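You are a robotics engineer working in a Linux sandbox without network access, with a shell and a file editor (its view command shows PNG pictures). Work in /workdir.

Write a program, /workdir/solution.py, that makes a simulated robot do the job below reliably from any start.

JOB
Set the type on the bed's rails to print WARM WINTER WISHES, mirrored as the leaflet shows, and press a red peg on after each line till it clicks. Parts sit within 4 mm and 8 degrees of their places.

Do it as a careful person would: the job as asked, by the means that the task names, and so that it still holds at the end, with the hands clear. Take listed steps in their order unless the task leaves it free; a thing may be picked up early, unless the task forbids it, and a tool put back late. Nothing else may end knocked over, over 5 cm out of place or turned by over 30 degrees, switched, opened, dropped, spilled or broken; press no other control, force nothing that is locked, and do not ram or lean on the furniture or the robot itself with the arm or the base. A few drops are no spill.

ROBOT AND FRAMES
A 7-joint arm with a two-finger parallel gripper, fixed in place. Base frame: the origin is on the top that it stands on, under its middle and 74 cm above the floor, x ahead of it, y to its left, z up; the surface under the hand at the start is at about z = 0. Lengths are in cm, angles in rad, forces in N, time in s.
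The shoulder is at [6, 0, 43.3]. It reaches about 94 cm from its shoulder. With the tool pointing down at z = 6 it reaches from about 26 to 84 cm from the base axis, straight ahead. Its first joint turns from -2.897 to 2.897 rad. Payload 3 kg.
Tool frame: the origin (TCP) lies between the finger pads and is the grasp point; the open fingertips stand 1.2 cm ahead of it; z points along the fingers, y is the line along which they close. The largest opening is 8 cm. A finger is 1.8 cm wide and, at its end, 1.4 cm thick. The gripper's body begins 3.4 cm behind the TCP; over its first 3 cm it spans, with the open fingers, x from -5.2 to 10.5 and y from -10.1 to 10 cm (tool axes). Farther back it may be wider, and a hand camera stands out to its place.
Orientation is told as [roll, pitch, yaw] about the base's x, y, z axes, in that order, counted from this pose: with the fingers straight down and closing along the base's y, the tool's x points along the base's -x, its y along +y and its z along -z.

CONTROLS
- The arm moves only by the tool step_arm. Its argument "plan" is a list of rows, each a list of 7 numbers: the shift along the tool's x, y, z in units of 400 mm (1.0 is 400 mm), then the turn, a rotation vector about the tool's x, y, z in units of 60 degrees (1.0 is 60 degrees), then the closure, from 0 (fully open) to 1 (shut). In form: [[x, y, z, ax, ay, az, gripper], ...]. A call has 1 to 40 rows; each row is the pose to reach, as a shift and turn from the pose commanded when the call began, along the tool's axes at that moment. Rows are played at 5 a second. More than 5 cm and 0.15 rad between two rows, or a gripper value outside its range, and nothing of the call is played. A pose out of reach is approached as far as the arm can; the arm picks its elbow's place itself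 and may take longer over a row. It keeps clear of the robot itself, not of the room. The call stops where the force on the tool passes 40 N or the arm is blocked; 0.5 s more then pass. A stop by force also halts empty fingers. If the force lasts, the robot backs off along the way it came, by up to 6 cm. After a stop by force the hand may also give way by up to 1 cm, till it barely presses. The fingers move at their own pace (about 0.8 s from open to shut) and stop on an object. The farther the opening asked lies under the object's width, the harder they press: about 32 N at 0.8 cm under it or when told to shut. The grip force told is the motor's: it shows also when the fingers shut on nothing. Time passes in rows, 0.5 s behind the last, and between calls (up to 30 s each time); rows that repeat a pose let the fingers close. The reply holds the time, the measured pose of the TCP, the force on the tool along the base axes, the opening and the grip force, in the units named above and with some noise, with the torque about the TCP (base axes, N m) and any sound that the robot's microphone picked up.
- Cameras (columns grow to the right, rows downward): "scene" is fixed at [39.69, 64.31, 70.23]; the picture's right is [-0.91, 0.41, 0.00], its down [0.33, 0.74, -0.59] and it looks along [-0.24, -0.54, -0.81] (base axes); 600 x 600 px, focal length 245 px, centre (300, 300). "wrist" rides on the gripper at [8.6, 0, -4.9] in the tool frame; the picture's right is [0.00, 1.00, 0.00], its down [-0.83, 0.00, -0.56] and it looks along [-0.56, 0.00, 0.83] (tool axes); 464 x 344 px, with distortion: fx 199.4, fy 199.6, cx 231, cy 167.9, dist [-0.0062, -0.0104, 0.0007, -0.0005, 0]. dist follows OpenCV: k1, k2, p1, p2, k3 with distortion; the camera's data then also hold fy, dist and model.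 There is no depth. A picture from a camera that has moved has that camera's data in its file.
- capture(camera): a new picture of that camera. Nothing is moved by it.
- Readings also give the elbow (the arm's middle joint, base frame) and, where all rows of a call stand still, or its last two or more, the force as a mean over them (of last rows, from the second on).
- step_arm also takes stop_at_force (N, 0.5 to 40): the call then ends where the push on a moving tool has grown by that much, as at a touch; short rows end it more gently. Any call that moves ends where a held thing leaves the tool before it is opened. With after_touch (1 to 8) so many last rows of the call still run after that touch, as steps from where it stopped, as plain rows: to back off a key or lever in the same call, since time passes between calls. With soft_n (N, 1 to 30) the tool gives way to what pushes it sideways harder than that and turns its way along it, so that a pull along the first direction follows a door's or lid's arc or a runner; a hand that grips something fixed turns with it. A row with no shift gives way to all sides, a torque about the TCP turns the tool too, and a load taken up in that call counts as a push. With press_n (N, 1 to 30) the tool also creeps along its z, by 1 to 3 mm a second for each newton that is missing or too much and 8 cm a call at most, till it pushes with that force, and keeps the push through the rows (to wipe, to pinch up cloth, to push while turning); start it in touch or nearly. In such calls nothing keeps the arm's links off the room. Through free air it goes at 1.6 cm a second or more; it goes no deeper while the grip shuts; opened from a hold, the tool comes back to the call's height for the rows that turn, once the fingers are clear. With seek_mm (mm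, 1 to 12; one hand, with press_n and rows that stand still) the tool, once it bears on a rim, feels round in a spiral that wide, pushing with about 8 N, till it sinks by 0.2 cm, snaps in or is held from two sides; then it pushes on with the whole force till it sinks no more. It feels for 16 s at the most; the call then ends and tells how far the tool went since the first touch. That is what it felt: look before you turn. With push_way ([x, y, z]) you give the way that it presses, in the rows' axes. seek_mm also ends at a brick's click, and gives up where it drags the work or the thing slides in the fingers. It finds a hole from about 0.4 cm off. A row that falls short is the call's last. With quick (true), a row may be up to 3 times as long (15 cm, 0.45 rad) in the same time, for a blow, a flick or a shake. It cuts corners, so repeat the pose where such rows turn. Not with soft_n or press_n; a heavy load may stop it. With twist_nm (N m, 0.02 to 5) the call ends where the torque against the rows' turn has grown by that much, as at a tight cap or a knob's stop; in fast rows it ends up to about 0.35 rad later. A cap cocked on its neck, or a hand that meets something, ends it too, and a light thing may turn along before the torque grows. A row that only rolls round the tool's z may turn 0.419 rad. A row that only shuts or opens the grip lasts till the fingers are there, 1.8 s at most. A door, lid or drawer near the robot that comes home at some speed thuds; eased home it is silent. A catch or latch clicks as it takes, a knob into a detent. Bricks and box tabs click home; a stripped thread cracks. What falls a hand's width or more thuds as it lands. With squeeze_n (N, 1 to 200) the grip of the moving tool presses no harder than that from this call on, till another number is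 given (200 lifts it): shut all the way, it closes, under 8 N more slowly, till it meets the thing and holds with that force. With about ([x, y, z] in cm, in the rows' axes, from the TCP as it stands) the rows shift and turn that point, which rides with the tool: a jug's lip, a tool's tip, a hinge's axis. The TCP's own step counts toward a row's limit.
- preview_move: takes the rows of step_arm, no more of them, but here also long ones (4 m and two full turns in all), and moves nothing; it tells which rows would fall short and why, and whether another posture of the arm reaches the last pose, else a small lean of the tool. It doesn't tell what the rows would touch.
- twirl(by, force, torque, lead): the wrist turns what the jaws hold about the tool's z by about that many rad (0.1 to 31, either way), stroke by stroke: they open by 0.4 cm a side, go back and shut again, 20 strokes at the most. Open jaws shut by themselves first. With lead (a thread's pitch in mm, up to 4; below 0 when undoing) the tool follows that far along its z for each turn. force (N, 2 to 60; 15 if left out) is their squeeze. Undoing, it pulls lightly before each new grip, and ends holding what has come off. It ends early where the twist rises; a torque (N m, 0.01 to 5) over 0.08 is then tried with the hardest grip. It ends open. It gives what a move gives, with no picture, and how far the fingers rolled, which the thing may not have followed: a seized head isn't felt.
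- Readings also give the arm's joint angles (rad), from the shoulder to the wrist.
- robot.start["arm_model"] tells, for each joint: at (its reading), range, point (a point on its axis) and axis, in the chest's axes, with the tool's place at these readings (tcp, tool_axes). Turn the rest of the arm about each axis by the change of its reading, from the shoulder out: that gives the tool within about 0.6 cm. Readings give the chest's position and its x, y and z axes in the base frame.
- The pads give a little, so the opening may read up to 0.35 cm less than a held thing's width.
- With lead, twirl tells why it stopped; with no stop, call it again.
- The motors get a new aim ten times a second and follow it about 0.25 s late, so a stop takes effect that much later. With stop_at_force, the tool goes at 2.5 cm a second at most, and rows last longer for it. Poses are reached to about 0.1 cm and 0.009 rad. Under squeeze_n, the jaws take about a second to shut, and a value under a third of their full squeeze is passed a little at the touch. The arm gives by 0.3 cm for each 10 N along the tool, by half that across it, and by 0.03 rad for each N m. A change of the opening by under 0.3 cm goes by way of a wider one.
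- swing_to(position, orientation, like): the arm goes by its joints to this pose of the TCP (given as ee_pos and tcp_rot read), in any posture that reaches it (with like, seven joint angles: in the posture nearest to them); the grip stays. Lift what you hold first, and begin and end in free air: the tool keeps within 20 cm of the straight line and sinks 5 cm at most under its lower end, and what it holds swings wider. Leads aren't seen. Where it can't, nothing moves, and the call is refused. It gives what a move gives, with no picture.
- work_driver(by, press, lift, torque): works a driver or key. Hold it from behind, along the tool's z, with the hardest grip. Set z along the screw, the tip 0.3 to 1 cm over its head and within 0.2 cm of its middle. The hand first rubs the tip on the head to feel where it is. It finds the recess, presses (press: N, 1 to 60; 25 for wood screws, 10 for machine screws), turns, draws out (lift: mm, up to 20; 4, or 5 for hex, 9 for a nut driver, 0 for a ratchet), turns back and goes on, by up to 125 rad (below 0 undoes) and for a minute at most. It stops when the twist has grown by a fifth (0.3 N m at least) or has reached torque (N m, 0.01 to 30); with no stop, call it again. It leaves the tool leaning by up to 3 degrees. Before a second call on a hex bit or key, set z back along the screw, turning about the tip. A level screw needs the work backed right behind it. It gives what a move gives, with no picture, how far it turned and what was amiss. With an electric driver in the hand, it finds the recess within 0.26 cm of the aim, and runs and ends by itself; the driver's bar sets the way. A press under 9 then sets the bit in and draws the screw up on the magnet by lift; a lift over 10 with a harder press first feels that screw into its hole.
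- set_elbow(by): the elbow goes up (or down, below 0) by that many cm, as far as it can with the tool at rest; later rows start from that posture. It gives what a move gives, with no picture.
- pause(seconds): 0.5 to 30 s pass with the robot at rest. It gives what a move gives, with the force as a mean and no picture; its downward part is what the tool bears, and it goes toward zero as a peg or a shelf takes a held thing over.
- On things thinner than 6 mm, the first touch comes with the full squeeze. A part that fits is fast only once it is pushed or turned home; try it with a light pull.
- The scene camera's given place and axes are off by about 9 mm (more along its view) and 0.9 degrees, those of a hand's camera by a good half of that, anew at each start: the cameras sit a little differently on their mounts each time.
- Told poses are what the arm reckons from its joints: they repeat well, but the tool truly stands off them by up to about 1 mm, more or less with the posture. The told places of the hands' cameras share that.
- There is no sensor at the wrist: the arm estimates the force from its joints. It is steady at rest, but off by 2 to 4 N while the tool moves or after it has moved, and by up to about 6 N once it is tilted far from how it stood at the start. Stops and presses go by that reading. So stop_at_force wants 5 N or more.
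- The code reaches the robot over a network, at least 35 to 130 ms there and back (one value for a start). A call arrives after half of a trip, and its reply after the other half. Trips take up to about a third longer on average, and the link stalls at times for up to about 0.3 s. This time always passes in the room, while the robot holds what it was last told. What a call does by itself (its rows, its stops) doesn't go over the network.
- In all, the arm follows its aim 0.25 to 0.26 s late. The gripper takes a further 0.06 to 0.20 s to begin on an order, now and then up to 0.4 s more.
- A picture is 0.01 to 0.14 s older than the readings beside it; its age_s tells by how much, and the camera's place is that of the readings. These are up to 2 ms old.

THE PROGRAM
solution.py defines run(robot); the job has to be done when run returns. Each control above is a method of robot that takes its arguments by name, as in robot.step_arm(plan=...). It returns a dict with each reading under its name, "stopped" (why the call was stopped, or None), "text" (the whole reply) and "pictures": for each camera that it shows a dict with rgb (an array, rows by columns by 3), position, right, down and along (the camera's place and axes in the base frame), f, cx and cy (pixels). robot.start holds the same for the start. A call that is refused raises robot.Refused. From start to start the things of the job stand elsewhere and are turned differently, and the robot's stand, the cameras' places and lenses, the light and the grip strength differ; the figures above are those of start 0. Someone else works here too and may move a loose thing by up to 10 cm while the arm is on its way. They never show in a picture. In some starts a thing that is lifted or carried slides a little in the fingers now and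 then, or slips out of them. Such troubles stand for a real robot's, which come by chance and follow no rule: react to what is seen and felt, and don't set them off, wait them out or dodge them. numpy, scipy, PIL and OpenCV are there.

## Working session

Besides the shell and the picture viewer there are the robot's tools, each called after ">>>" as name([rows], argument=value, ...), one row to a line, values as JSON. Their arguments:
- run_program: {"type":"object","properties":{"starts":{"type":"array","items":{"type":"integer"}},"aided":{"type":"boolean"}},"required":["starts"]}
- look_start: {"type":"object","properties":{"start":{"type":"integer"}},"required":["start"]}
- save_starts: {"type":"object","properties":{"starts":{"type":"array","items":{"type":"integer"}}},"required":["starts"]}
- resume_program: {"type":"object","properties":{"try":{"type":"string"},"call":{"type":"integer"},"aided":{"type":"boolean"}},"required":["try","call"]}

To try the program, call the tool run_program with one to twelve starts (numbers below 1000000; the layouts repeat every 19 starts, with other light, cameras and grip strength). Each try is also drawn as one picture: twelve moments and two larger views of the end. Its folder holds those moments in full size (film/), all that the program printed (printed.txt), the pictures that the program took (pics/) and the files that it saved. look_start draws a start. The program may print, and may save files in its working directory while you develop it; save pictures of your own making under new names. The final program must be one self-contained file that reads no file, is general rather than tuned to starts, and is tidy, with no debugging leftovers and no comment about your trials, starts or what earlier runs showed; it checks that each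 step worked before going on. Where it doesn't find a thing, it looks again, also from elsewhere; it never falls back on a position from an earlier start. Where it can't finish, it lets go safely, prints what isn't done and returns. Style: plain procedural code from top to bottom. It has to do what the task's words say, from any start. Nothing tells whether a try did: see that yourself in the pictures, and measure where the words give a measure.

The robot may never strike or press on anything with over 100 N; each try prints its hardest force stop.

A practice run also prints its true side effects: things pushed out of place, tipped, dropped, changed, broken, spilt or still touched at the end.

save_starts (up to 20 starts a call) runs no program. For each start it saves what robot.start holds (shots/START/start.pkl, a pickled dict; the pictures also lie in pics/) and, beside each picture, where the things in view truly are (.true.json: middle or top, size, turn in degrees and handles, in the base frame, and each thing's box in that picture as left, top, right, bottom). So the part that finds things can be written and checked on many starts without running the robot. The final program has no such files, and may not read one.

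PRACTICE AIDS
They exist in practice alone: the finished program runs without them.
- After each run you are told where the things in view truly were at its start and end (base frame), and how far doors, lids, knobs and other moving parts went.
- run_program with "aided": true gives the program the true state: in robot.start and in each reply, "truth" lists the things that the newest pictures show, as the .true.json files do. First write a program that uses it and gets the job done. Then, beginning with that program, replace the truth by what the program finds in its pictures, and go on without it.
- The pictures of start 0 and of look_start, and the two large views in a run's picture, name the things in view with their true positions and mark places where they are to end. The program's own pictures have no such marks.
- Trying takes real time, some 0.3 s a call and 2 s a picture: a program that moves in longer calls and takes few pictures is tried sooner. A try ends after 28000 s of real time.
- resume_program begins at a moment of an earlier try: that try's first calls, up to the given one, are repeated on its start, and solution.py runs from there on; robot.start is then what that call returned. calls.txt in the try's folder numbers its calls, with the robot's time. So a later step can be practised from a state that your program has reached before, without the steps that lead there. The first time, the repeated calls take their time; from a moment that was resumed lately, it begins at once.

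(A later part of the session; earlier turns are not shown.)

```bash
cd /workdir && cat src/55_bed.py src/60_parts.py
```

```text
# ---------------------------------------------------------------- the bed, the leaflet and the camera's mount

def tint(view, mix):
    return tones(view) @ np.float32(mix) / tones(view).mean(2)


def bed_edges(view, bed, reach, with_mat):
    """Points on the edges of the bed, its stops and the mat, and where the view shows them."""
    segments = [outline(MAT_MIDDLE, MAT_SIZE, MAT_TOP), outline((0, 0), BED_SIZE, BED_EDGE)[:, ::-1]]
    segments += [outline((STOP_FACE + STOP_SIZE[0] / 2, rail), STOP_SIZE, STOP_TOP) for rail in RAILS]
    points, directions, numbers = edge_points(np.vstack(segments), 0.7, 0.25)
    spots, directions = carry(bed, points), directions @ bed[:3, :3].T
    camera = camera_of(view)
    eye = camera[:3, 3]
    behind = ((eye - spots) * np.cross(UP, directions)).sum(1)
    usable = (local(camera, spots)[:, 2] > 3) & (np.linalg.norm(spots - eye, axis=1) < 45)
    usable &= ~hidden(eye, spots, [(part.pose, part.size / 2 + 0.3) for part in now.parts])
    green = usable & (((numbers < 4) & with_mat) | ((numbers // 4 == 1) & (behind < 0.5)))
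    brass = usable & (numbers >= 8) & (behind > -0.5) & (reach < 6)
    kept, found = [np.zeros((0, 3))], [(np.zeros((0, 2)), np.zeros((0, 2)), np.zeros(0))]
    for chosen, mix, least in ((green, (-0.75, 1, -0.25), 0.025), (brass, (0.5, 0.5, -1), 0.04)):
        if chosen.any():
            places, normals, strength = seek_edges(view, tint(view, mix), spots[chosen], directions[chosen],
                                                   reach, signed=True, margin=15 if reach > 10 else 5)
            seen = strength > least
            kept.append(points[chosen][seen])
            found.append((places[seen], normals[seen], np.ones(seen.sum())))
    return np.vstack(kept), [np.concatenate(column) for column in zip(*found)]


def calibrate(views):
    """Fits the wrist camera's place on its mount and the bed's pose; tells whether they fit."""
    values = np.r_[np.zeros(6), now.bed[:2, 3], yaw_of(now.bed)]
    spread = np.array([1, 1, 1, 0.02, 0.02, 0.02, 10, 10, 1])
    prior = values.copy()
    for reach in (24, 14, 8, 4, 2, 2):
        seen = [bed_edges(view, now.bed, reach, True) for view in views]

        def misses(values):
            mount, bed = nudge(values[:6]), flat_pose(*values[6:])
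            return np.concatenate([edge_misses(view, carry(bed, points), found, view.told @ mount)
                                   for view, (points, found) in zip(views, seen)] + [(values - prior) / spread])

        fit = least_squares(misses, values, loss="soft_l1", f_scale=max(0.4, reach / 8), x_scale=spread, max_nfev=12)
        values = fit.x
        now.mount, now.bed = nudge(values[:6]), flat_pose(*values[6:])
    DBG('calib', values[:3], np.degrees(values[3:6]), values[6:8], np.degrees(values[8]), len(fit.fun), np.median(np.abs(fit.fun)))
    return len(fit.fun) > 120 * len(views) / 2 and np.median(np.abs(fit.fun)) < 0.75


def find_leaflet(views):
    """Fits the leaflet's pose to its foot and lower sides, where its paper meets the table's wood."""
    half = LEAFLET_SIZE[0] / 2
    corners = np.array([(half, 5, 0), (half, 0, 0), (-half, 0, 0), (-half, 5, 0)])
    points, directions, _ = edge_points(np.stack([corners[:-1], corners[1:]], 1), 0.6, 0.4)

    def leaflet(values):
        return now.bed @ flat_pose(*values) @ pose(axes=turn(x=np.pi / 2 - LEAFLET_LEAN))

    prior = values = np.array([*LEAFLET_FOOT, 0.0])
    for reach in (30, 15, 6, 3):
        seen = []
        for view in views:
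            spots = carry(leaflet(values), points)
            places, normals, strength = seek_edges(view, tint(view, (1, 0, -1)), spots,
                                                   directions @ leaflet(values)[:3, :3].T, reach, signed=True)
            good = (strength > 0.02) & (np.linalg.norm(spots - camera_of(view)[:3, 3], axis=1) < 45)
            paper = sample(greenness(view), places + 3 * normals) < 0.3
            seen.append((view, points[good & paper], (places[good & paper], normals[good & paper], 1.0)))
        values = least_squares(lambda values: np.concatenate(
            [edge_misses(view, carry(leaflet(values), kept), found) for view, kept, found in seen]
            + [(values - prior) / (3, 3, 0.1)]), values, loss="cauchy", f_scale=reach / 4).x
    DBG('leaflet', values[:2], np.degrees(values[2]), sum(len(s[1]) for s in seen))
    now.leaflet = leaflet(values)


# ---------------------------------------------------------------- fitting a part to pictures

def new_part(kind, frame, width=None):
    size = (2 * PEG_RADIUS, 2 * PEG_RADIUS, PEG_HEIGHT) if kind == PEG else (width or WIDTHS[kind], BLOCK_LENGTH, BLOCK_HEIGHT)
    return SimpleNamespace(kind=kind, pose=frame, size=np.array(size), score=0.0, slot=None, failures=0, examined=False)


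def corners_of(part):
    if part.kind != PEG:
        return carry(part.pose, grid(*[(-half, half) for half in part.size / 2]))
    angles, ends = grid(np.radians(np.arange(0, 360, 15)), (-0.5, 0.5)).T
    return carry(part.pose, np.c_[np.cos(angles) * PEG_RADIUS, np.sin(angles) * PEG_RADIUS, ends * PEG_HEIGHT])


def ground(points):
    """The height of the table, the mat or the bed under points."""
    at = local(now.bed, points)[..., :2]
    on_mat = (np.abs(at - MAT_MIDDLE) < np.array(MAT_SIZE) / 2 + MAT_RIM).all(-1)
    return np.where((np.abs(at) < np.array(BED_SIZE) / 2).all(-1), BED_TOP, on_mat * MAT_TOP)


def learn_wood(views):
    """Notes the table's colour, against which all other colours are judged."""
    spots = carry(now.bed, grid(np.arange(-44, 44.0, 2), (-17, -14, -11, 20), [0]))
    seen = np.vstack([sample(view.rgb, project(view, spots))[sees(view, spots, 40)] for view in views])
    logs = np.log(seen + 10.0)
    now.wood = np.float32(np.median(logs - logs.mean(1, keepdims=True), 0))


def hue(view, mix):
    """A map of how far the picture's colour differs from the table's in one way."""
    if mix not in view.maps:
        logs = np.log(cv2.GaussianBlur(view.rgb.astype(np.float32), (0, 0), 0.7) + 10)
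        view.maps[mix] = (logs - now.wood) @ np.float32(mix)
    return view.maps[mix]


def sees(view, points, within=100):
    eye = camera_of(view)[:3, 3]
    return (sample(open_view(view), project(view, points)) > 0.99) & (np.linalg.norm(points - eye, axis=-1) < within)


@lru_cache(None)
def part_edges(kind, width):
    """Points on a part's edges, with their directions, the normals of the two faces there and their sort."""
    rows = []

    def add(start, end, one, other, sort, spacing):
        points, directions, _ = edge_points([(start, end)], spacing, min(0.1, np.linalg.norm(end - start) / 4))
        rows.extend((point, direction, one, other, (sort,) * 3) for point, direction in zip(points, directions))

    if kind == PEG:
        angles = np.radians(np.arange(0, 361, 10))
        ring, axis = np.c_[np.cos(angles), np.sin(angles), 0 * angles], UP * PEG_HEIGHT / 2
        foot, shoulder = PEG_RADIUS * ring - axis, PEG_RADIUS * ring + axis - PEG_CHAMFER * UP
        crown = (PEG_RADIUS - PEG_CHAMFER) * ring + axis
        for k, outward in enumerate(unit(ring[:-1] + ring[1:])):
            add(foot[k], shoulder[k], turn(z=-np.radians(10)) @ outward, outward, ROUND, 0.25)
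            add(foot[k], foot[k + 1], -UP, outward, ROUND, 1)
            add(shoulder[k], shoulder[k + 1], outward, outward + UP, ROUND, 1)
            add(crown[k], crown[k + 1], UP, outward + UP, CROWN, 1)
    else:
        end, slit, foot = BLOCK_LENGTH / 2, GROOVE_WIDTH / 2, -BLOCK_HEIGHT / 2
        top, roof, across = -foot - RELIEF, foot + GROOVE_DEPTH, np.array([width / 2, 0, 0])
        profile = np.array([(0, slit, foot), (0, end, foot), (0, end, top), (0, -end, top), (0, -end, foot),
                            (0, -slit, foot), (0, -slit, roof), (0, slit, roof)])
        normals = np.cross(np.roll(profile, -1, 0) - profile, across)
        for k, (a, b) in enumerate(zip(profile, np.roll(profile, -1, 0))):
            for side in (-across, across):
                if k < 5:
                    add(a + side, b + side, side, normals[k], CREASE, 0.3)
                else:
                    add(*(a + side, b + side)[::1 if side[0] > 0 else -1], side, side, DARK, 0.12)
            if k in (0, 5):
                add(*(a - across, a + across)[::1 if k else -1], -UP, -UP, DARK, 0.3)
            elif k < 5:
                add(a - across, a + across, normals[k - 1], normals[k], CREASE, 0.3)
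        for polygon in GLYPHS.get(kind, []):
            corners = np.c_[np.array(polygon) / 10, np.full(len(polygon), -foot)]
            for a, b in zip(corners, np.roll(corners, -1, 0)):
                add(a, b, UP, np.cross(UP, b - a), GLYPH, 0.25)
    points, directions, one, other, sorts = np.array(rows, float).transpose(1, 0, 2)
    return points, directions, unit(one), unit(other), sorts[:, 0]


def facing_edges(part, eyes):
    """The part's edge points as eyes in its own frame see them, and which of them show."""
    points, _, one, other, sorts = part_edges(part.kind, part.size[0])
    sight = unit(eyes[..., None, :] - points)
    first, second = (sight * one).sum(-1), (sight * other).sum(-1)
    shown = np.select([sorts == CREASE, sorts == ROUND, sorts == CROWN],
                      [np.maximum(first, second) > 0.1, first * second < 0, (first > 0.1) | (first * second < 0)], first > 0.3)
    near_side = ((sorts == GLYPH) & (second > 0))[..., None]
    if part.kind in GLYPHS:
        beside = points + 0.1 * other + np.where(near_side, RELIEF, -RELIEF) * sight / np.maximum(first, 0.3)[..., None]
        shown &= (sorts != GLYPH) | (sample(glyph_picture(part.kind), beside[..., :2] * 20 + 40) < 0.4) & (
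            np.abs(beside[..., :2]) < part.size[:2] / 2 + 0.03).all(-1)
    return points - near_side * UP * RELIEF, shown


def other_solids(part):
    """What may hide a part: its neighbours, the mat, the bed, the stops, the leaflet and the stand."""
    return ([(other.pose, other.size / 2) for other in now.parts
             if other is not part and 1.2 < apart(other.pose, part.pose)[0] < 10]
            + [(frame, half - 0.05) for frame, half in fixtures()] + big_solids()[4:6])


def edges_seen(view, part, reach, solids):
    """The part's edge points that a view should show, and what the search across each of them finds."""
    eye = camera_of(view)[:3, 3]
    _, directions, one, other, sorts = part_edges(part.kind, part.size[0])
    points, shown = facing_edges(part, local(part.pose, eye))
    spots, directions = carry(part.pose, points), directions @ part.pose[:3, :3].T
    shown &= sees(view, spots) & ~hidden(eye, spots + 0.1 * UP, solids)
    places, normals, weights = np.zeros((len(spots), 2)), np.zeros((len(spots), 2)), np.zeros(len(spots))
    outward = np.sign((np.cross(directions, eye - spots) * (spots - part.pose[:3, 3])).sum(1))
    directions = np.where((sorts == ROUND)[:, None], directions * outward[:, None], directions)
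    for chosen, mix in ((sorts <= CROWN, None), (sorts == ROUND, RED), (sorts >= DARK, (0, 1.5, 0))):
        chosen = chosen & shown
        if chosen.any():
            image = mixed(view, mix) if mix else tones(view)
            places[chosen], normals[chosen], strength = seek_edges(view, image, spots[chosen], directions[chosen], reach, bool(mix))
            weights[chosen] = strength ** 2 / (strength ** 2 + 0.25 ** 2)
    return spots[shown], places[shown], normals[shown], weights[shown], sorts[shown]


def mixed(view, mix):
    if ("mixed", mix) not in view.maps:
        view.maps["mixed", mix] = tones(view) @ np.float32(mix)
    return view.maps["mixed", mix]


def rest_terms(part):
    """Equations for a small motion that would set the part down on its ground, if it lies near enough."""
    middle, axes = part.pose[:3, 3], part.pose[:3, :3]
    corners = corners_of(part)
    upward = axes[:, np.abs(axes[2]).argmax()]
    upward = upward * np.sign(upward[2])
    if part.kind == PEG and abs(axes[2, 2]) < 0.7:
        upward = unit(UP - axes[:, 2] * axes[2, 2])
    gap = ground(middle) - middle[2] + ((middle - corners) @ upward).max()
    if upward[2] > 0.985 and abs(gap) < 0.45:
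        return np.eye(6)[2:5] * 60, np.r_[gap, np.cross(upward, UP)[:2]] * 60
    lowest = corners[corners[:, 2].argmin()]
    gap = ground(lowest) - lowest[2]
    firm = 15 * (abs(gap) < 0.45)
    return np.r_[UP, np.cross(lowest - middle, UP)][None] * firm, np.array([gap * firm])


def fit_part(part, views, reaches=(3, 2.5, 2, 1.5, 1.5), terms=rest_terms):
    """Moves a part until its edges lie on those in the pictures; its score tells how well they do."""
    solids = other_solids(part)
    for count, reach in enumerate(reaches):
        middle, slopes, misses, weights, sizes = part.pose[:3, 3], [], [], [], []
        for view in views:
            spots, places, normals, weight, sorts = edges_seen(view, part, reach, solids)
            pixels = project(view, spots + 0.01 * np.eye(4, 3)[:, None])
            slope = ((pixels[:3] - pixels[3]) * normals).sum(2).T / 0.01
            slopes.append(np.c_[slope, np.cross(spots - middle, slope)])
            misses.append(((places - pixels[3]) * normals).sum(1))
            weights.append(weight)
            sizes.append(np.full(len(spots), 1 / np.sum((camera_of(view)[:3, 3] - middle) ** 2)))
        slopes, misses, weights, sizes = (np.concatenate(column) for column in (slopes, misses, weights, sizes))
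        rows, wanted = terms(part) if count or len(reaches) < 3 else (np.eye(6)[2:5] * 5, np.zeros(3))
        step = np.zeros(6)
        for _ in range(4):
            robust = weights / (1 + ((misses - slopes @ step) / (0.3 * reach)) ** 2) ** 2
            step = np.linalg.solve(slopes.T @ (slopes * robust[:, None]) + rows.T @ rows + 10 * np.eye(6),
                                   slopes.T @ (robust * misses) + rows.T @ wanted)
        part.pose = pose(middle + step[:3], turn(*step[3:]) @ part.pose[:3, :3])
    support = weights / (1 + ((misses - slopes @ step) / 0.7) ** 4)
    part.score, part.evidence = (support * sizes).sum() / (sizes.sum() + 3 / 400), (support - 0.3).sum()
    return part


@lru_cache(None)
def glyph_picture(letter):
    """The letter's ink, a pixel to the half millimetre with its middle at 40, as blurred as the camera sees it."""
    picture = np.zeros((81, 81), np.uint8)
    cv2.fillPoly(picture, [np.int32((np.array(polygon) * 2 + 40) * 16) for polygon in GLYPHS[letter]], 255, shift=4)
    return cv2.GaussianBlur(picture.astype(np.float32) / 255, (0, 0), 2.0)


def ink_on(face, points, views):
    """The ink at points of a plane, averaged over the views that face it; None where too few do."""
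    spots, total, weight = carry(face, points), 0, 0
    for view in views:
        sight = camera_of(view)[:3, 3] - face[:3, 3]
        squareness = unit(sight) @ face[:3, 2]
        if squareness > 0.25:
            pixels = project(view, spots)
            worth = sample(open_view(view, 2), pixels) * (squareness / (sight @ sight) * 400) ** 3
< truncated lines 271-277 >
...08), np.arange(-1.44, 1.45, 0.08), [0])
    points = points[np.abs(points[:, 0]) < part.size[0] / 2 + 0.1]
    ink = ink_on(part.pose @ pose(UP * (BLOCK_HEIGHT - RELIEF) / 2), points, views)
    if ink is None or ink.std() < 0.025:
        return 0.0
    return np.corrcoef(ink, sample(glyph_picture(part.kind), points[:, :2] * 20 + 40))[0, 1]


# ---------------------------------------------------------------- finding parts

@lru_cache(None)
def glyph_bank():
    """Every letter at every turn, on a disc of points, ready for correlation."""
    cells = grid(np.arange(-13, 14), np.arange(-13, 14))
    cells = cells[np.hypot(*cells.T) < 13.5]
    choices = [(letter, angle) for letter in GLYPHS for angle in np.radians(np.arange(0, 360, 8))]
    bank = np.array([sample(glyph_picture(letter), cells @ turn(z=angle)[:2, :2] * 2.5 + 40) for letter, angle in choices])
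    return cells, choices, np.float32(unit(bank - bank.mean(1, keepdims=True)))


def letter_guesses(faces, views, count):
    """The blocks whose letters best explain the ink on one of the given planes."""
    cells, choices, bank = glyph_bank()
    shifts = grid(np.arange(-11, 12), np.arange(-11, 12))
    points = grid(np.arange(-24, 25) / 8, np.arange(-24, 25) / 8, [0])
    guesses = []
    for face in faces:
        ink = ink_on(face, points, views)
        if ink is not None and ink.std() > 0.015:
            windows = np.float32(ink)[((shifts[:, None] + cells + 24) * [49, 1]).sum(2)]
            windows -= windows.mean(1, keepdims=True)
            match = (windows / (np.linalg.norm(windows, axis=1, keepdims=True) + 0.2)) @ bank.T
            for k in np.argsort(-match.max(0))[:40]:
                shift = shifts[match[:, k].argmax()] / 8
                frame = face @ flat_pose(*shift, choices[k][1], (RELIEF - BLOCK_HEIGHT) / 2)
                guesses.append((match[:, k].max(), new_part(choices[k][0], frame)))
    return distinct([guess for guess in guesses if guess[0] > 0.4], count)


def distinct(guesses, count):
    """The best of scored guesses that differ from each other."""
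    kept = []
    for _, part in sorted(guesses, key=lambda guess: -guess[0]):
        if len(kept) < count and not any(other.kind == part.kind and abs(other.size[0] - part.size[0]) < 0.1
                                         and np.all(np.less(apart(other.pose, part.pose), (0.6, 0.35))) for other in kept):
            kept.append(part)
    return kept


def slopes_of(view, blur):
    """The picture's structure tensor."""
    if ("slopes", blur) not in view.maps:
        across, down = (cv2.Sobel(tones(view), cv2.CV_32F, k, 1 - k, scale=1 / 8) for k in (1, 0))
        tensor = np.dstack([(across * across).sum(2), (across * down).sum(2), (down * down).sum(2)])
        view.maps["slopes", blur] = cv2.GaussianBlur(tensor, (0, 0), blur)
    return view.maps["slopes", blur]


def edge_answers(view, part, frames, shifts):
    """For a part at each pose moved by each shift: how much edge the view shows along its edges, and how much it should."""
    eye, turned = camera_of(view)[:3, 3], frames[:, :3, :3].transpose(0, 2, 1)
    points, shown = facing_edges(part, ((eye - frames[:, :3, 3])[:, None] @ frames[:, :3, :3])[:, 0])
    order = np.argsort(~shown, axis=1, kind="stable")[:, :shown.sum(1).max():2]
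    rows = np.arange(len(frames))[:, None]
    spots = points[rows, order] @ turned + frames[:, None, :3, 3]
    along = unit(project(view, spots + 0.05 * part_edges(part.kind, part.size[0])[1][order] @ turned) - project(view, spots))
    middle, seen = frames[0, :3, 3], camera_of(view)
    growth = np.float32(local(seen, middle)[2] / local(seen, middle + shifts)[:, 2])[:, None, None, None]
    pixels = np.float32(project(view, spots) - project(view, middle)) * growth + np.float32(project(view, middle + shifts))[:, None, None]
    xx, xy, yy = np.moveaxis(sample(slopes_of(view, 0.8), pixels), -1, 0)
    x, y = np.float32(np.moveaxis(along, -1, 0))
    answer = (xx * (y * y - 0.5 * x * x) + yy * (x * x - 0.5 * y * y) - 3 * xy * x * y) / (xx + yy + 0.06)
    worth = shown[rows, order] * sees(view, spots) * 400 / np.sum((eye - middle) ** 2)
    return (np.maximum(answer, 0) * worth).sum(2), worth.sum(1)


def shape_guesses(planes, views, parts, count):
    """Turns and shifts each given part over each plane, and keeps those whose edges fit best."""
    guesses = []
    for plane, part in product(planes, parts):
        shifts = grid(np.arange(-1.4, 1.41, 0.2), np.arange(-1.4, 1.41, 0.2), [0]) @ plane[:3, :3].T
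        height = -corners_of(part)[:, 2].min()
        frames = np.array([plane @ flat_pose(0, 0, yaw, height) @ part.pose for yaw in np.radians(np.arange(0, 360, 12))])
        answers = [edge_answers(view, part, frames, shifts) for view in views[:3]]
        match = sum(total for total, _ in answers) / (sum(weight for _, weight in answers) + 5)
        guesses += [(match[:, k].max(), new_part(part.kind, shifted(frames[k], shifts[match[:, k].argmax()]), part.size[0]))
                    for k in np.argsort(-match.max(0))[:6]]
    return distinct(guesses, count)


def weighted_mean(pairs):
    return np.average(np.array(pairs)[:, 0], weights=np.array(pairs)[:, 1]) if pairs else 0.0


def block_colours(part, views):
    """How well the colours on a block's faces suit its pose, from 0 to 1."""
    points, solids, worth = grid(*[np.linspace(-0.33, 0.33, 4) * size for size in part.size]), other_solids(part), []
    for view, axis in product(views, range(3)):
        eye = local(part.pose, camera_of(view)[:3, 3])
        face = np.unique(np.where(np.arange(3) == axis, np.sign(eye[axis]) * part.size[axis] / 2, points), axis=0)
        spots = carry(part.pose, face)
        spots = spots[sees(view, spots) & ~hidden(camera_of(view)[:3, 3], spots, solids)]
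        squareness = unit(eye - face.mean(0))[axis] * np.sign(eye[axis])
        if len(spots) > 8 and squareness > 0.2:
            warm, ink, red = (sample(hue(view, mix), project(view, spots)) for mix in (WARM, INK, RED))
            if axis == 2 and eye[2] > 0:
                good = min(1, np.mean(ink > 0.1) / 0.15) * np.mean((warm > -0.3) & (red < 0.75))
            else:
                good = np.mean((warm > -0.05) & (ink < 0.12))
            worth.append((good, squareness / (eye @ eye)))
    return weighted_mean(worth)


def peg_colours(part, views):
    """How well the red in the pictures fills a peg's outline and ends there, from 0 to 1."""
    corners, middle, solids, worth = corners_of(part), part.pose[:3, 3], other_solids(part), []
    inner = np.vstack([middle + scale * (corners - middle) for scale in (0.3, 0.6, 0.85)])
    for view in views:
        eye = camera_of(view)[:3, 3]
        spots = inner[sees(view, inner) & ~hidden(eye, inner, solids)]
        if len(spots) > 20:
            red = sample(hue(view, RED), project(view, spots))
            around = cv2.convexHull(np.float32(project(view, middle + 1.25 * (corners - middle))))[:, 0]
            spill = np.mean(sample(hue(view, RED) * open_view(view), around) > max(0.5, 0.75 * np.percentile(red, 80)))
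            worth.append((min(1, np.mean(red > 0.3) / 0.55) * (1 - spill), len(spots) / np.sum((eye - middle) ** 2)))
    return weighted_mean(worth)


def find_hole(part, views):
    """Turns a peg's frame so that its hole is at the bottom; tells whether the views show either end."""
    ring = corners_of(new_part(PEG, np.eye(4)))[::2] * [1, 1, 0]
    votes = []
    for view, end in product(views, (-1, 1)):
        middle = carry(part.pose, UP * end * PEG_HEIGHT / 2)
        eye = camera_of(view)[:3, 3]
        squareness = unit(eye - middle) @ part.pose[:3, 2] * end
        if squareness > 0.4 and sees(view, middle, 30) and not hidden(eye, middle[None], other_solids(part))[0]:
            core, rim = (sample(tones(view), project(view, middle + scale * ring @ part.pose[:3, :3].T))[:, 0] for scale in (0.15, 0.6))
            hole = core.mean() < 0.8 * np.percentile(rim, 30)
            votes.append((end if hole else -end, squareness ** 2 / np.sum((eye - middle) ** 2)))
    if weighted_mean(votes) > 0:
        part.pose = part.pose @ pose(axes=turn(x=np.pi))
    return bool(votes)


def judged(part, views):
    """Fits a guess to the views and weighs its edges, its colours and its letter together."""
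    fit_part(part, views)
    if part.kind == PEG:
        part.read = find_hole(part, views)
        part.worth = np.sqrt(part.score) * peg_colours(part, views)
    else:
        part.read = ink_match(part, views) if part.kind in GLYPHS else 0.0
        part.worth = part.score * block_colours(part, views) * (part.read + 0.3 if part.kind in GLYPHS else 1.0)
    return part


def nearest_views(spot, views, count=4):
    near = [view for view in views if sees(view, spot, 42)]
    return sorted(near, key=lambda view: np.linalg.norm(camera_of(view)[:3, 3] - spot))[:count]


def resting_planes(spot):
    """The level planes near a spot, and the slopes that lean there on an edge of the mat or the bed."""
    levels = [pose((*spot[:2], level)) for level in np.unique(ground(spot + grid((-1.6, 0, 1.6), (-1.6, 0, 1.6), [0])))]
    slopes = []
    for frame, half in fixtures()[:2]:
        at = local(frame, spot)
        for axis in (0, 1):
            if abs(abs(at[axis]) - half[axis]) < 2.8 and abs(at[1 - axis]) < half[1 - axis] + 1.5:
                outward = np.eye(3)[axis] * np.sign(at[axis])
                edge = np.where(np.abs(outward + UP) > 0, (outward + UP) * half, at)
                slopes += [frame @ pose(edge, turn(*np.cross(UP, outward) * tilt)) for tilt in (0.32, 0.41, 0.5)]
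    return levels, slopes


def behind_spot(plane, spot, view, height):
    """The plane's frame moved along it, under the point at that height over it which the view sees at the spot."""
    eye, at = local(plane, camera_of(view)[:3, 3]), local(plane, spot)
    return plane @ pose(eye + (at - eye) * (eye[2] - height) / (eye[2] - at[2]) - height * UP)


def clashes(part):
    """Whether a part would stand inside of a known one."""
    inner = carry(part.pose, grid(*[(-0.3 * size, 0, 0.3 * size) for size in part.size]))
    return any(box_distance((other.pose, other.size / 2), inner).min() < -0.25 for other in now.parts if other is not part)


def identify(spot, views, hints=()):
    """The part that best explains what the views show at a spot, or None; hints are guesses to try as well."""
    views = nearest_views(spot, views)
    if not views:
        return None
    levels, slopes = ([behind_spot(plane, spot, views[0], 1.7) for plane in planes] for planes in resting_planes(spot))
    rests = [np.eye(3), turn(y=np.pi / 2), turn(x=np.pi / 2), turn(x=np.pi)]
    face, tried = pose(UP * BLOCK_HEIGHT), []

    def weigh(guesses):
        tried.extend(part for part in (judged(guess, views) for guess in guesses if not clashes(guess)) if not clashes(part))
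        return max(tried, key=lambda part: part.worth * (0.7 if part.kind == UNREAD else 1), default=None)

    weigh([fit_part(new_part(hint.kind, hint.pose, hint.size[0]), views, (5, 4)) for hint in hints])
    around = spot + grid((-0.8, 0, 0.8), (-0.8, 0, 0.8), [0])
    if np.mean([sample(hue(view, RED), project(view, around)) for view in views[:2]], 0).max() > 0.55:
        upright, lying = ([new_part(PEG, pose(axes=axes))] for axes in rests[:2])
        best = weigh([part for plane in levels + slopes for part in shape_guesses([plane], views, upright, 1)]
                     + shape_guesses(levels, views, lying, 3))
        if best and best.kind == PEG and best.worth > 0.6:
            return best
    best = weigh([part for plane in levels + slopes for part in letter_guesses([plane @ face], views, 2)])
    if best and best.kind == "*":
        best = weigh([new_part("*", best.pose @ flat_pose(0, 0, by)) for by in (np.pi / 3, -np.pi / 3)])
    if best and best.kind in GLYPHS and best.read > 0.85 and best.worth > 0.65:
        return best
    leans = [levels[0] @ pose(UP * 1.7, turn(z=heading) @ turn(y=0.4)) @ pose(UP * 1.1) for heading in np.arange(8) * np.pi / 4]
    blocks = [new_part(UNREAD, pose(axes=axes), width) for axes in rests for width in (1.3, 2.0, 2.4, 3.0)]
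    return weigh(letter_guesses(leans, views, 4) + shape_guesses(levels, views, blocks, 12))


def lively_spots(views, middle, reach):
    """Places near a point where the views show corners in the colours of parts that no known part explains."""
    xs, ys = (np.arange(-far, far, 0.4) + at for at, far in zip(local(now.bed, middle), reach))
    spots = carry(now.bed, grid(xs, ys, [0]))
    spots[:, 2] = ground(spots) + 1.3
    total, weight = 0, 1e-9
    for view in views:
        eye = camera_of(view)[:3, 3]
        usable = (hue(view, WARM) > -0.1) | (hue(view, INK) > 0.2)
        usable = np.uint8(cv2.dilate(np.uint8(usable), np.ones((3, 3))) * open_view(view, 8))
        for part in now.parts + [new_part("W", now.bed @ pose((STOP_FACE + 0.4, rail, BED_TOP + 0.3)), 0.8) for rail in RAILS]:
            grown = part.pose[:3, 3] + 1.25 * (corners_of(part) - part.pose[:3, 3])
            if (local(camera_of(view), grown)[:, 2] > 2).all():
                cv2.fillConvexPoly(usable, cv2.convexHull(np.int32(project(view, grown))), 0)
        tensor = slopes_of(view, 0.8)
        tensor = tensor * (usable / (tensor[..., 0] + tensor[..., 2] + 0.3))[..., None]
        xx, xy, yy = cv2.split(cv2.GaussianBlur(tensor, (0, 0), 7))
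        corners = (xx + yy) / 2 - np.hypot((xx - yy) / 2, xy)
        corners += cv2.GaussianBlur(usable * np.float32(hue(view, INK) > 0.2) / 3, (0, 0), 7)
        worth = (sees(view, spots, 42) & ~hidden(eye, spots, big_solids()[4:6])) / np.sum((spots - eye) ** 2, 1) ** 2
        total, weight = total + worth * sample(corners, project(view, spots)), weight + worth
    lively = np.float32(total / weight).reshape(len(xs), len(ys))
    lively = cv2.GaussianBlur(lively, (0, 0), 1.2)
    peaks = ((lively == cv2.dilate(lively, np.ones((5, 5)))) & (lively > 0.08)).ravel()
    peaks &= np.min([box_distance(solid, spots) for solid in big_solids()[1:5]], 0) > 0.5
    order = np.argsort(-lively.ravel()[peaks])
    return spots[peaks][order], lively.ravel()[peaks][order]


def find_parts(views, middle, reach):
    """Adds the parts that the views show near a point; gives the places that stay unexplained."""
    known, doubts = -1, []
    while len(now.parts) > known:
        known, earlier, doubts = len(now.parts), doubts, []
        for spot, liveliness in zip(*lively_spots(views, middle, reach)):
            if all(box_distance((part.pose, part.size / 2), spot) > 0.3 for part in now.parts):
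                part = None if any(np.linalg.norm(spot - other) < 0.5 for other, _ in earlier) else identify(spot, views)
                if part and part.worth > 0.52:
                    now.parts.append(part)
                else:
                    doubts.append((spot, liveliness))
    return [spot for spot, liveliness in doubts if liveliness > 0.15]
```

```bash
cd /workdir && cat src/70_grasp.py; cat sm.py; cat v3.py; ls; ls runs | tail -20
```

```text
# ---------------------------------------------------------------- choosing grasps and places

def pinch_frames(part):
    """Tool axes that lie square to a part and point most nearly down, each with the part's width between the pads."""
    frames = []
    for spin in np.radians(np.arange(0, 90, 15)) if part.kind == PEG else [0]:
        ways = (part.pose[:3, :3] @ turn(z=spin)).T
        for k, side in product(range(3), (-1, 1)):
            ahead = min((sign * ways[j] for j in range(3) if j != k for sign in (-1, 1)), key=lambda way: way[2])
            if abs(ways[k, 2]) < 0.62:
                frames.append((np.c_[np.cross(side * ways[k], ahead), side * ways[k], ahead], part.size[k]))
    return frames


def grasp_of(part, square, width, lean=0.0, skew=(0.0, 0.0), offset=(0, 0, 0)):
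    """A grasp that leans about the closing line and lies askew to the part by the given angles."""
    twist = square @ turn(x=skew[0], z=skew[1]) @ square.T
    axes, middle = twist @ square @ turn(y=lean), part.pose[:3, 3]
    corners = (corners_of(part) - middle) @ axes
    tool = pose(middle + offset - axes[:, 2] * np.clip(-corners[:, 2].min() - 0.25 - 0.6 * abs(np.sin(2 * lean)), 0.3, 1.2), axes)
    span = 2 * np.abs(corners[:, 1]).max()
    tips = carry(tool, finger_points(span + 0.6)[:18])
    way = rising_way(tool)
    tool = shifted(tool, way * max(0, (ground(tips) + 0.25 - tips[:, 2]).max()) / way[2])
    held = pose(middle, twist @ part.pose[:3, :3])
    pads = local(held, carry(tool, grid(np.linspace(-0.8, 0.8, 5), [0], np.linspace(-0.5, 1.1, 5))))
    cover = np.mean((np.abs(pads) < part.size / 2).all(1))
    return SimpleNamespace(tool=tool, grip=np.linalg.inv(tool) @ held, width=width, span=span, cover=cover,
                           cost=0.6 * abs(lean) + 5 * np.hypot(*skew) + 3 * max(0, 0.5 - cover))


def hand_costs(tools, openings, but, lift=5.0):
    """The cost and the posture for working at each tool pose, coming from above; infinite where that can't be done."""
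    tools, openings = np.array(tools), np.broadcast_to(np.round(openings, 1), len(tools))
    costs, postures = np.full(len(tools), np.inf), np.zeros((len(tools), 7))
    solids = big_solids() + small_solids(but)
    rises = np.array([rising_way(tool) for tool in tools])
    body, fingers = clearance(tools, HAND_POINTS, solids), np.zeros(len(tools))
    for opening in np.unique(openings):
        chosen = (openings == opening) & (body > 0.3)
        if chosen.any():
            sweep = tools[chosen].copy()
            fingers[chosen] = 3
            for _ in range(4):
                fingers[chosen] = np.minimum(fingers[chosen], clearance(sweep, finger_points(opening), solids))
                sweep[:, :3, 3] += 0.7 * rises[chosen]
    free = np.flatnonzero(fingers > 0.1)
    if len(free):
        above = tools[free].copy()
        above[:, :3, 3] += lift * rises[free]
        high, reached_high = solve_joints(above)
        low, reached_low = solve_joints(tools[free], high)
        room = np.min([body[free], arm_clearance(low), arm_clearance(high), clearance(above, HAND_POINTS, solids)], 0)
        cost = (posture_strain(low) + posture_strain(high)) / 2 + np.clip(1.3 - room, 0, 1) + 4 * np.clip(0.22 - fingers[free], 0, 1)
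        costs[free], postures[free] = np.where(reached_high & reached_low & (room > 0.3), cost, np.inf), high
    return costs, postures


def best_grasp(part, grasps):
    """The cheapest of the grasps that the hand can make, with its opening and posture, or None."""
    grasps = [grasp for grasp in grasps if grasp.cover > 0.25 and grasp.tool[2, 2] < -0.45 and np.isfinite(grasp.cost)]
    best = None
    for slack, extra in ((1.4, 0.0), (0.7, 0.4)) if grasps else ():
        costs, postures = hand_costs([grasp.tool for grasp in grasps], [grasp.span + slack for grasp in grasps], part)
        costs += extra + np.array([grasp.cost for grasp in grasps]) + 0.25 * np.abs(postures - now.joints).max(1)
        k = costs.argmin()
        if np.isfinite(costs[k]) and (best is None or costs[k] < best.total):
            best = SimpleNamespace(**vars(grasps[k]), total=costs[k], opening=grasps[k].span + slack, posture=postures[k])
    return best


def direct_grasp(part, goal):
    """A grasp from straight over the part's face with which it can also be set at its goal."""
    grasps = []
    for square, width in pinch_frames(part):
        if square[:, 2] @ part.pose[:3, 2] > -0.9 or part.kind != PEG and abs(square[:, 1] @ part.pose[:3, 1]) < 0.9:
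            continue
        for flip, lean in product((0, np.pi) if part.kind in SYMMETRIC + PEG else (0,), (0, -0.12, 0.12)):
            spin = np.arctan2(*(square[:, 1] @ part.pose[:3, :2])[::-1]) - np.pi / 2 if part.kind == PEG else 0
            turned = new_part(part.kind, part.pose @ flat_pose(0, 0, flip + spin))
            aside = 0 if part.kind == PEG else max(0, 1.15 + abs(lean) - part.size[0] / 2)
            grasp = grasp_of(turned, square, width, lean, offset=-aside * turned.pose[:3, 0])
            grasp.cost += 4 * abs(lean)
            grasps.append(grasp)
    if grasps:
        costs, _ = hand_costs([goal @ pose(UP * 0.1) @ np.linalg.inv(grasp.grip) for grasp in grasps], grasps[0].width, part, 3.0)
        for grasp, cost in zip(grasps, costs):
            grasp.cost += cost
    return best_grasp(part, grasps)


def landings(part, grip):
    """Ways to set a held part down on level ground: tool poses over the origin, their costs and the turns still due."""
    results = []
    held = new_part(part.kind, grip, part.size[0])
    ways = [sign * grip[:3, k] for k in range(3) for sign in (-1, 1)]
    if part.kind == PEG:
        side = unit(np.cross(grip[:3, 2], (0, 1, 0)) if abs(grip[1, 2]) < 0.7 else -UP)
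        ways = [grip[:3, 2], -grip[:3, 2], side, -side]
    for way in ways:
        if way[2] < 0.1 and abs(way[1]) < 0.7:
            across = unit((0, 1, 0) - way * way[1])
            level = np.array([np.cross(across, way), across, way])
            lean, due = np.arctan2(way[0], -way[2]), 1 - round(way @ grip[:3, 2])
            for tilt in np.arange(0, 0.41, 0.08):
                axes = turn(y=-np.sign(lean) * tilt) @ level
                tool = pose(-axes @ grip[:3, 3], axes)
                tool[2, 3] -= carry(tool, corners_of(held))[:, 2].min()
                if carry(tool, HAND_POINTS)[:, 2].min() > 0.45 and carry(tool, finger_points(4.0))[:, 2].min() > 0.12 and axes[2, 2] < -0.55:
                    results.append((tool, 0.5 * abs(lean) + 4 * tilt + 4 * due, due))
    return results


def shifting_grasp(part):
    """A grasp, however awkward, that lets the part be set down elsewhere and as nearly face up as can be."""
    skews = [skew for skew in product((0, -0.2, 0.2, -0.4, 0.4), repeat=2) if np.hypot(*skew) < 0.5]
    best = None
    for chosen in (skews[:1], skews[1:]):
        grasps = []
        for (square, width), lean in product(pinch_frames(part), np.arange(-1.2, 1.21, 0.15)):
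            if (square @ turn(y=lean))[2, 2] < -0.3:
                landing = min((cost for _, cost, _ in landings(part, grasp_of(part, square, width, lean).grip)), default=np.inf)
                for skew in chosen if np.isfinite(landing) else ():
                    grasps.append(grasp_of(part, square, width, lean, skew))
                    grasps[-1].cost += landing
        best = min(filter(None, (best, best_grasp(part, grasps))), key=lambda grasp: grasp.total, default=None)
        if best and best.total < 3:
            break
    return best


def free_places(part):
    """Level places in the open and in easy reach, the handiest first."""
    spots = carry(now.bed, grid(np.arange(-30, 31, 2.0), np.arange(-20, 13, 2.0), [0]))
    around = ground(spots[:, None] + grid((-3, 0, 3), (-3, 0, 3), [0]))
    spots[:, 2] = around[:, 0]
    others = [(other.pose, other.size / 2) for other in now.parts if other is not part] + fixtures()[1:2]
    room = np.min([box_distance(solid, spots + UP) for solid in others], 0)
    reach = np.linalg.norm(spots[:, :2] - now.joint_points[0, :2], axis=1)
    costs = 0.02 * np.linalg.norm(spots - part.pose[:3, 3], axis=1) + 0.1 * np.clip(np.abs(reach - 48) - 8, 0, 50) + np.clip(6 - room, 0, 9)
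    order = [k for k in np.argsort(costs) if np.ptp(around[k]) == 0 and room[k] > 3]
    kept = []
    for k in order:
        if len(kept) < 6 and all(np.linalg.norm(spots[k] - spots[j]) > 5 for j in kept):
            kept.append(k)
    return spots[kept], costs[kept]


def best_landing(part, grip, opening):
    """The tool pose and posture for setting a held part down in the open, or None."""
    choices = [(flat_pose(*spot[:2], yaw, spot[2]) @ tool, cost + place_cost)
               for tool, cost, _ in sorted(landings(part, grip), key=lambda landing: landing[1])[:8]
               for spot, place_cost in zip(*free_places(part)) for yaw in np.radians(np.arange(0, 360, 30))]
    if not choices:
        return None
    tools, costs = (np.array(column) for column in zip(*choices))
    extra, postures = hand_costs(tools, opening, part)
    costs = costs + extra + 0.25 * np.abs(postures - now.joints).max(1)
    return (tools[costs.argmin()], postures[costs.argmin()]) if np.isfinite(costs.min()) else None
import sys,glob,re,os
for d in sorted(glob.glob('runs/%s*'%sys.argv[1]),key=lambda d:int(d.split('start')[1])):
    L=open(d+'/log.txt').read().split('\n'); n=lambda k:sum(k in l for l in L)
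    print('==',d[5:],L[-2].split(']')[0]+']','fills',n("'fill'"),'aside',n('] aside'),'lost',n('LOST'),'seek',n('] sought'),'snap',n('HEARD snap'),'scan',n('] scan'),'|',open(d+'/printed.txt').read().strip()[-300:])
    for l in L:
        t=l.split('] ',1)[-1]; w=t.split()
        f=[float(x) for x in re.findall(r'-?\d+\.?\d*(?:e-?\d+)?',t)]
        bad=False
        if not w: continue
        if w[0]=='STOP': bad=not ('changed by as much' in t or 'it sank' in t) or not ('HEARD None' in t or 'HEARD snap' in t)
        elif w[0]=='again': bad=len(w)<4 or w[1]!=w[2] and w[1]!='?' or f[1]<0.6 or max(map(abs,f[3:6]))>0.8
        elif w[0]=='placed': bad=f[0]<0.55 or max(map(abs,f[2:5]))>0.2
        elif w[0]=='travel': bad=f[1]<-0.5
        elif w[0]=='shut': bad=not -0.25<f[0]-f[1]<0.1
        elif w[0]=='grip': bad=f[0]<0.42 or max(map(abs,f[1:4]))>0.25 or abs(f[5])>4
        elif w[0] in ('CHECK','before','down','slid','sought','aside','calib','leaflet'): bad=False
        else: bad=True
        if bad and len(sys.argv)<3: print('  ',l[:170])
from off import *
cols,scale,mode=int(sys.argv[1]),float(sys.argv[2]),sys.argv[3]; ims=[]; setup(0)
b=(180,195,284,305) if "h" in mode else (130,90,334,320) if 'c' in mode else (110,60,354,330) if 'w' in mode else None
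for a in sys.argv[4:]:
    r,ks=a.split(':'); N={v.number:v for v in load('runs/'+r.replace('_','_start'))}
    ims+=[show(N[int(k)],scale,b,'m' in mode) for k in ks.split(',')]
mont(ims,cols,1,'a.png')
a.png
b.png
base.py
build.sh
c.png
c6.pkl
cal.pkl
dbg.py
exp1.py
exp2.py
exp3.py
exp4.py
geo.py
glyphs.pkl
lib.py
mont.py
off.py
pics
runs
shots
sm.py
solution.py
src
start0
t1.py
t10.py
t11.py
t12.py
t13.py
t14.py
t15.py
t16.py
t2.py
t3.py
t4.py
t5.py
t6.py
t7.py
t8.py
t9.py
v1.py
v2.py
v3.py
005_start8
005_start9
006_start13
006_start14
006_start16
006_start17
006_start18
006_start19
006_start25
006_start34
007_start12
008_start12
009_start9
011_start0
012_start0
013_start0
014_start0
014_start1
014_start4
014_start8
```

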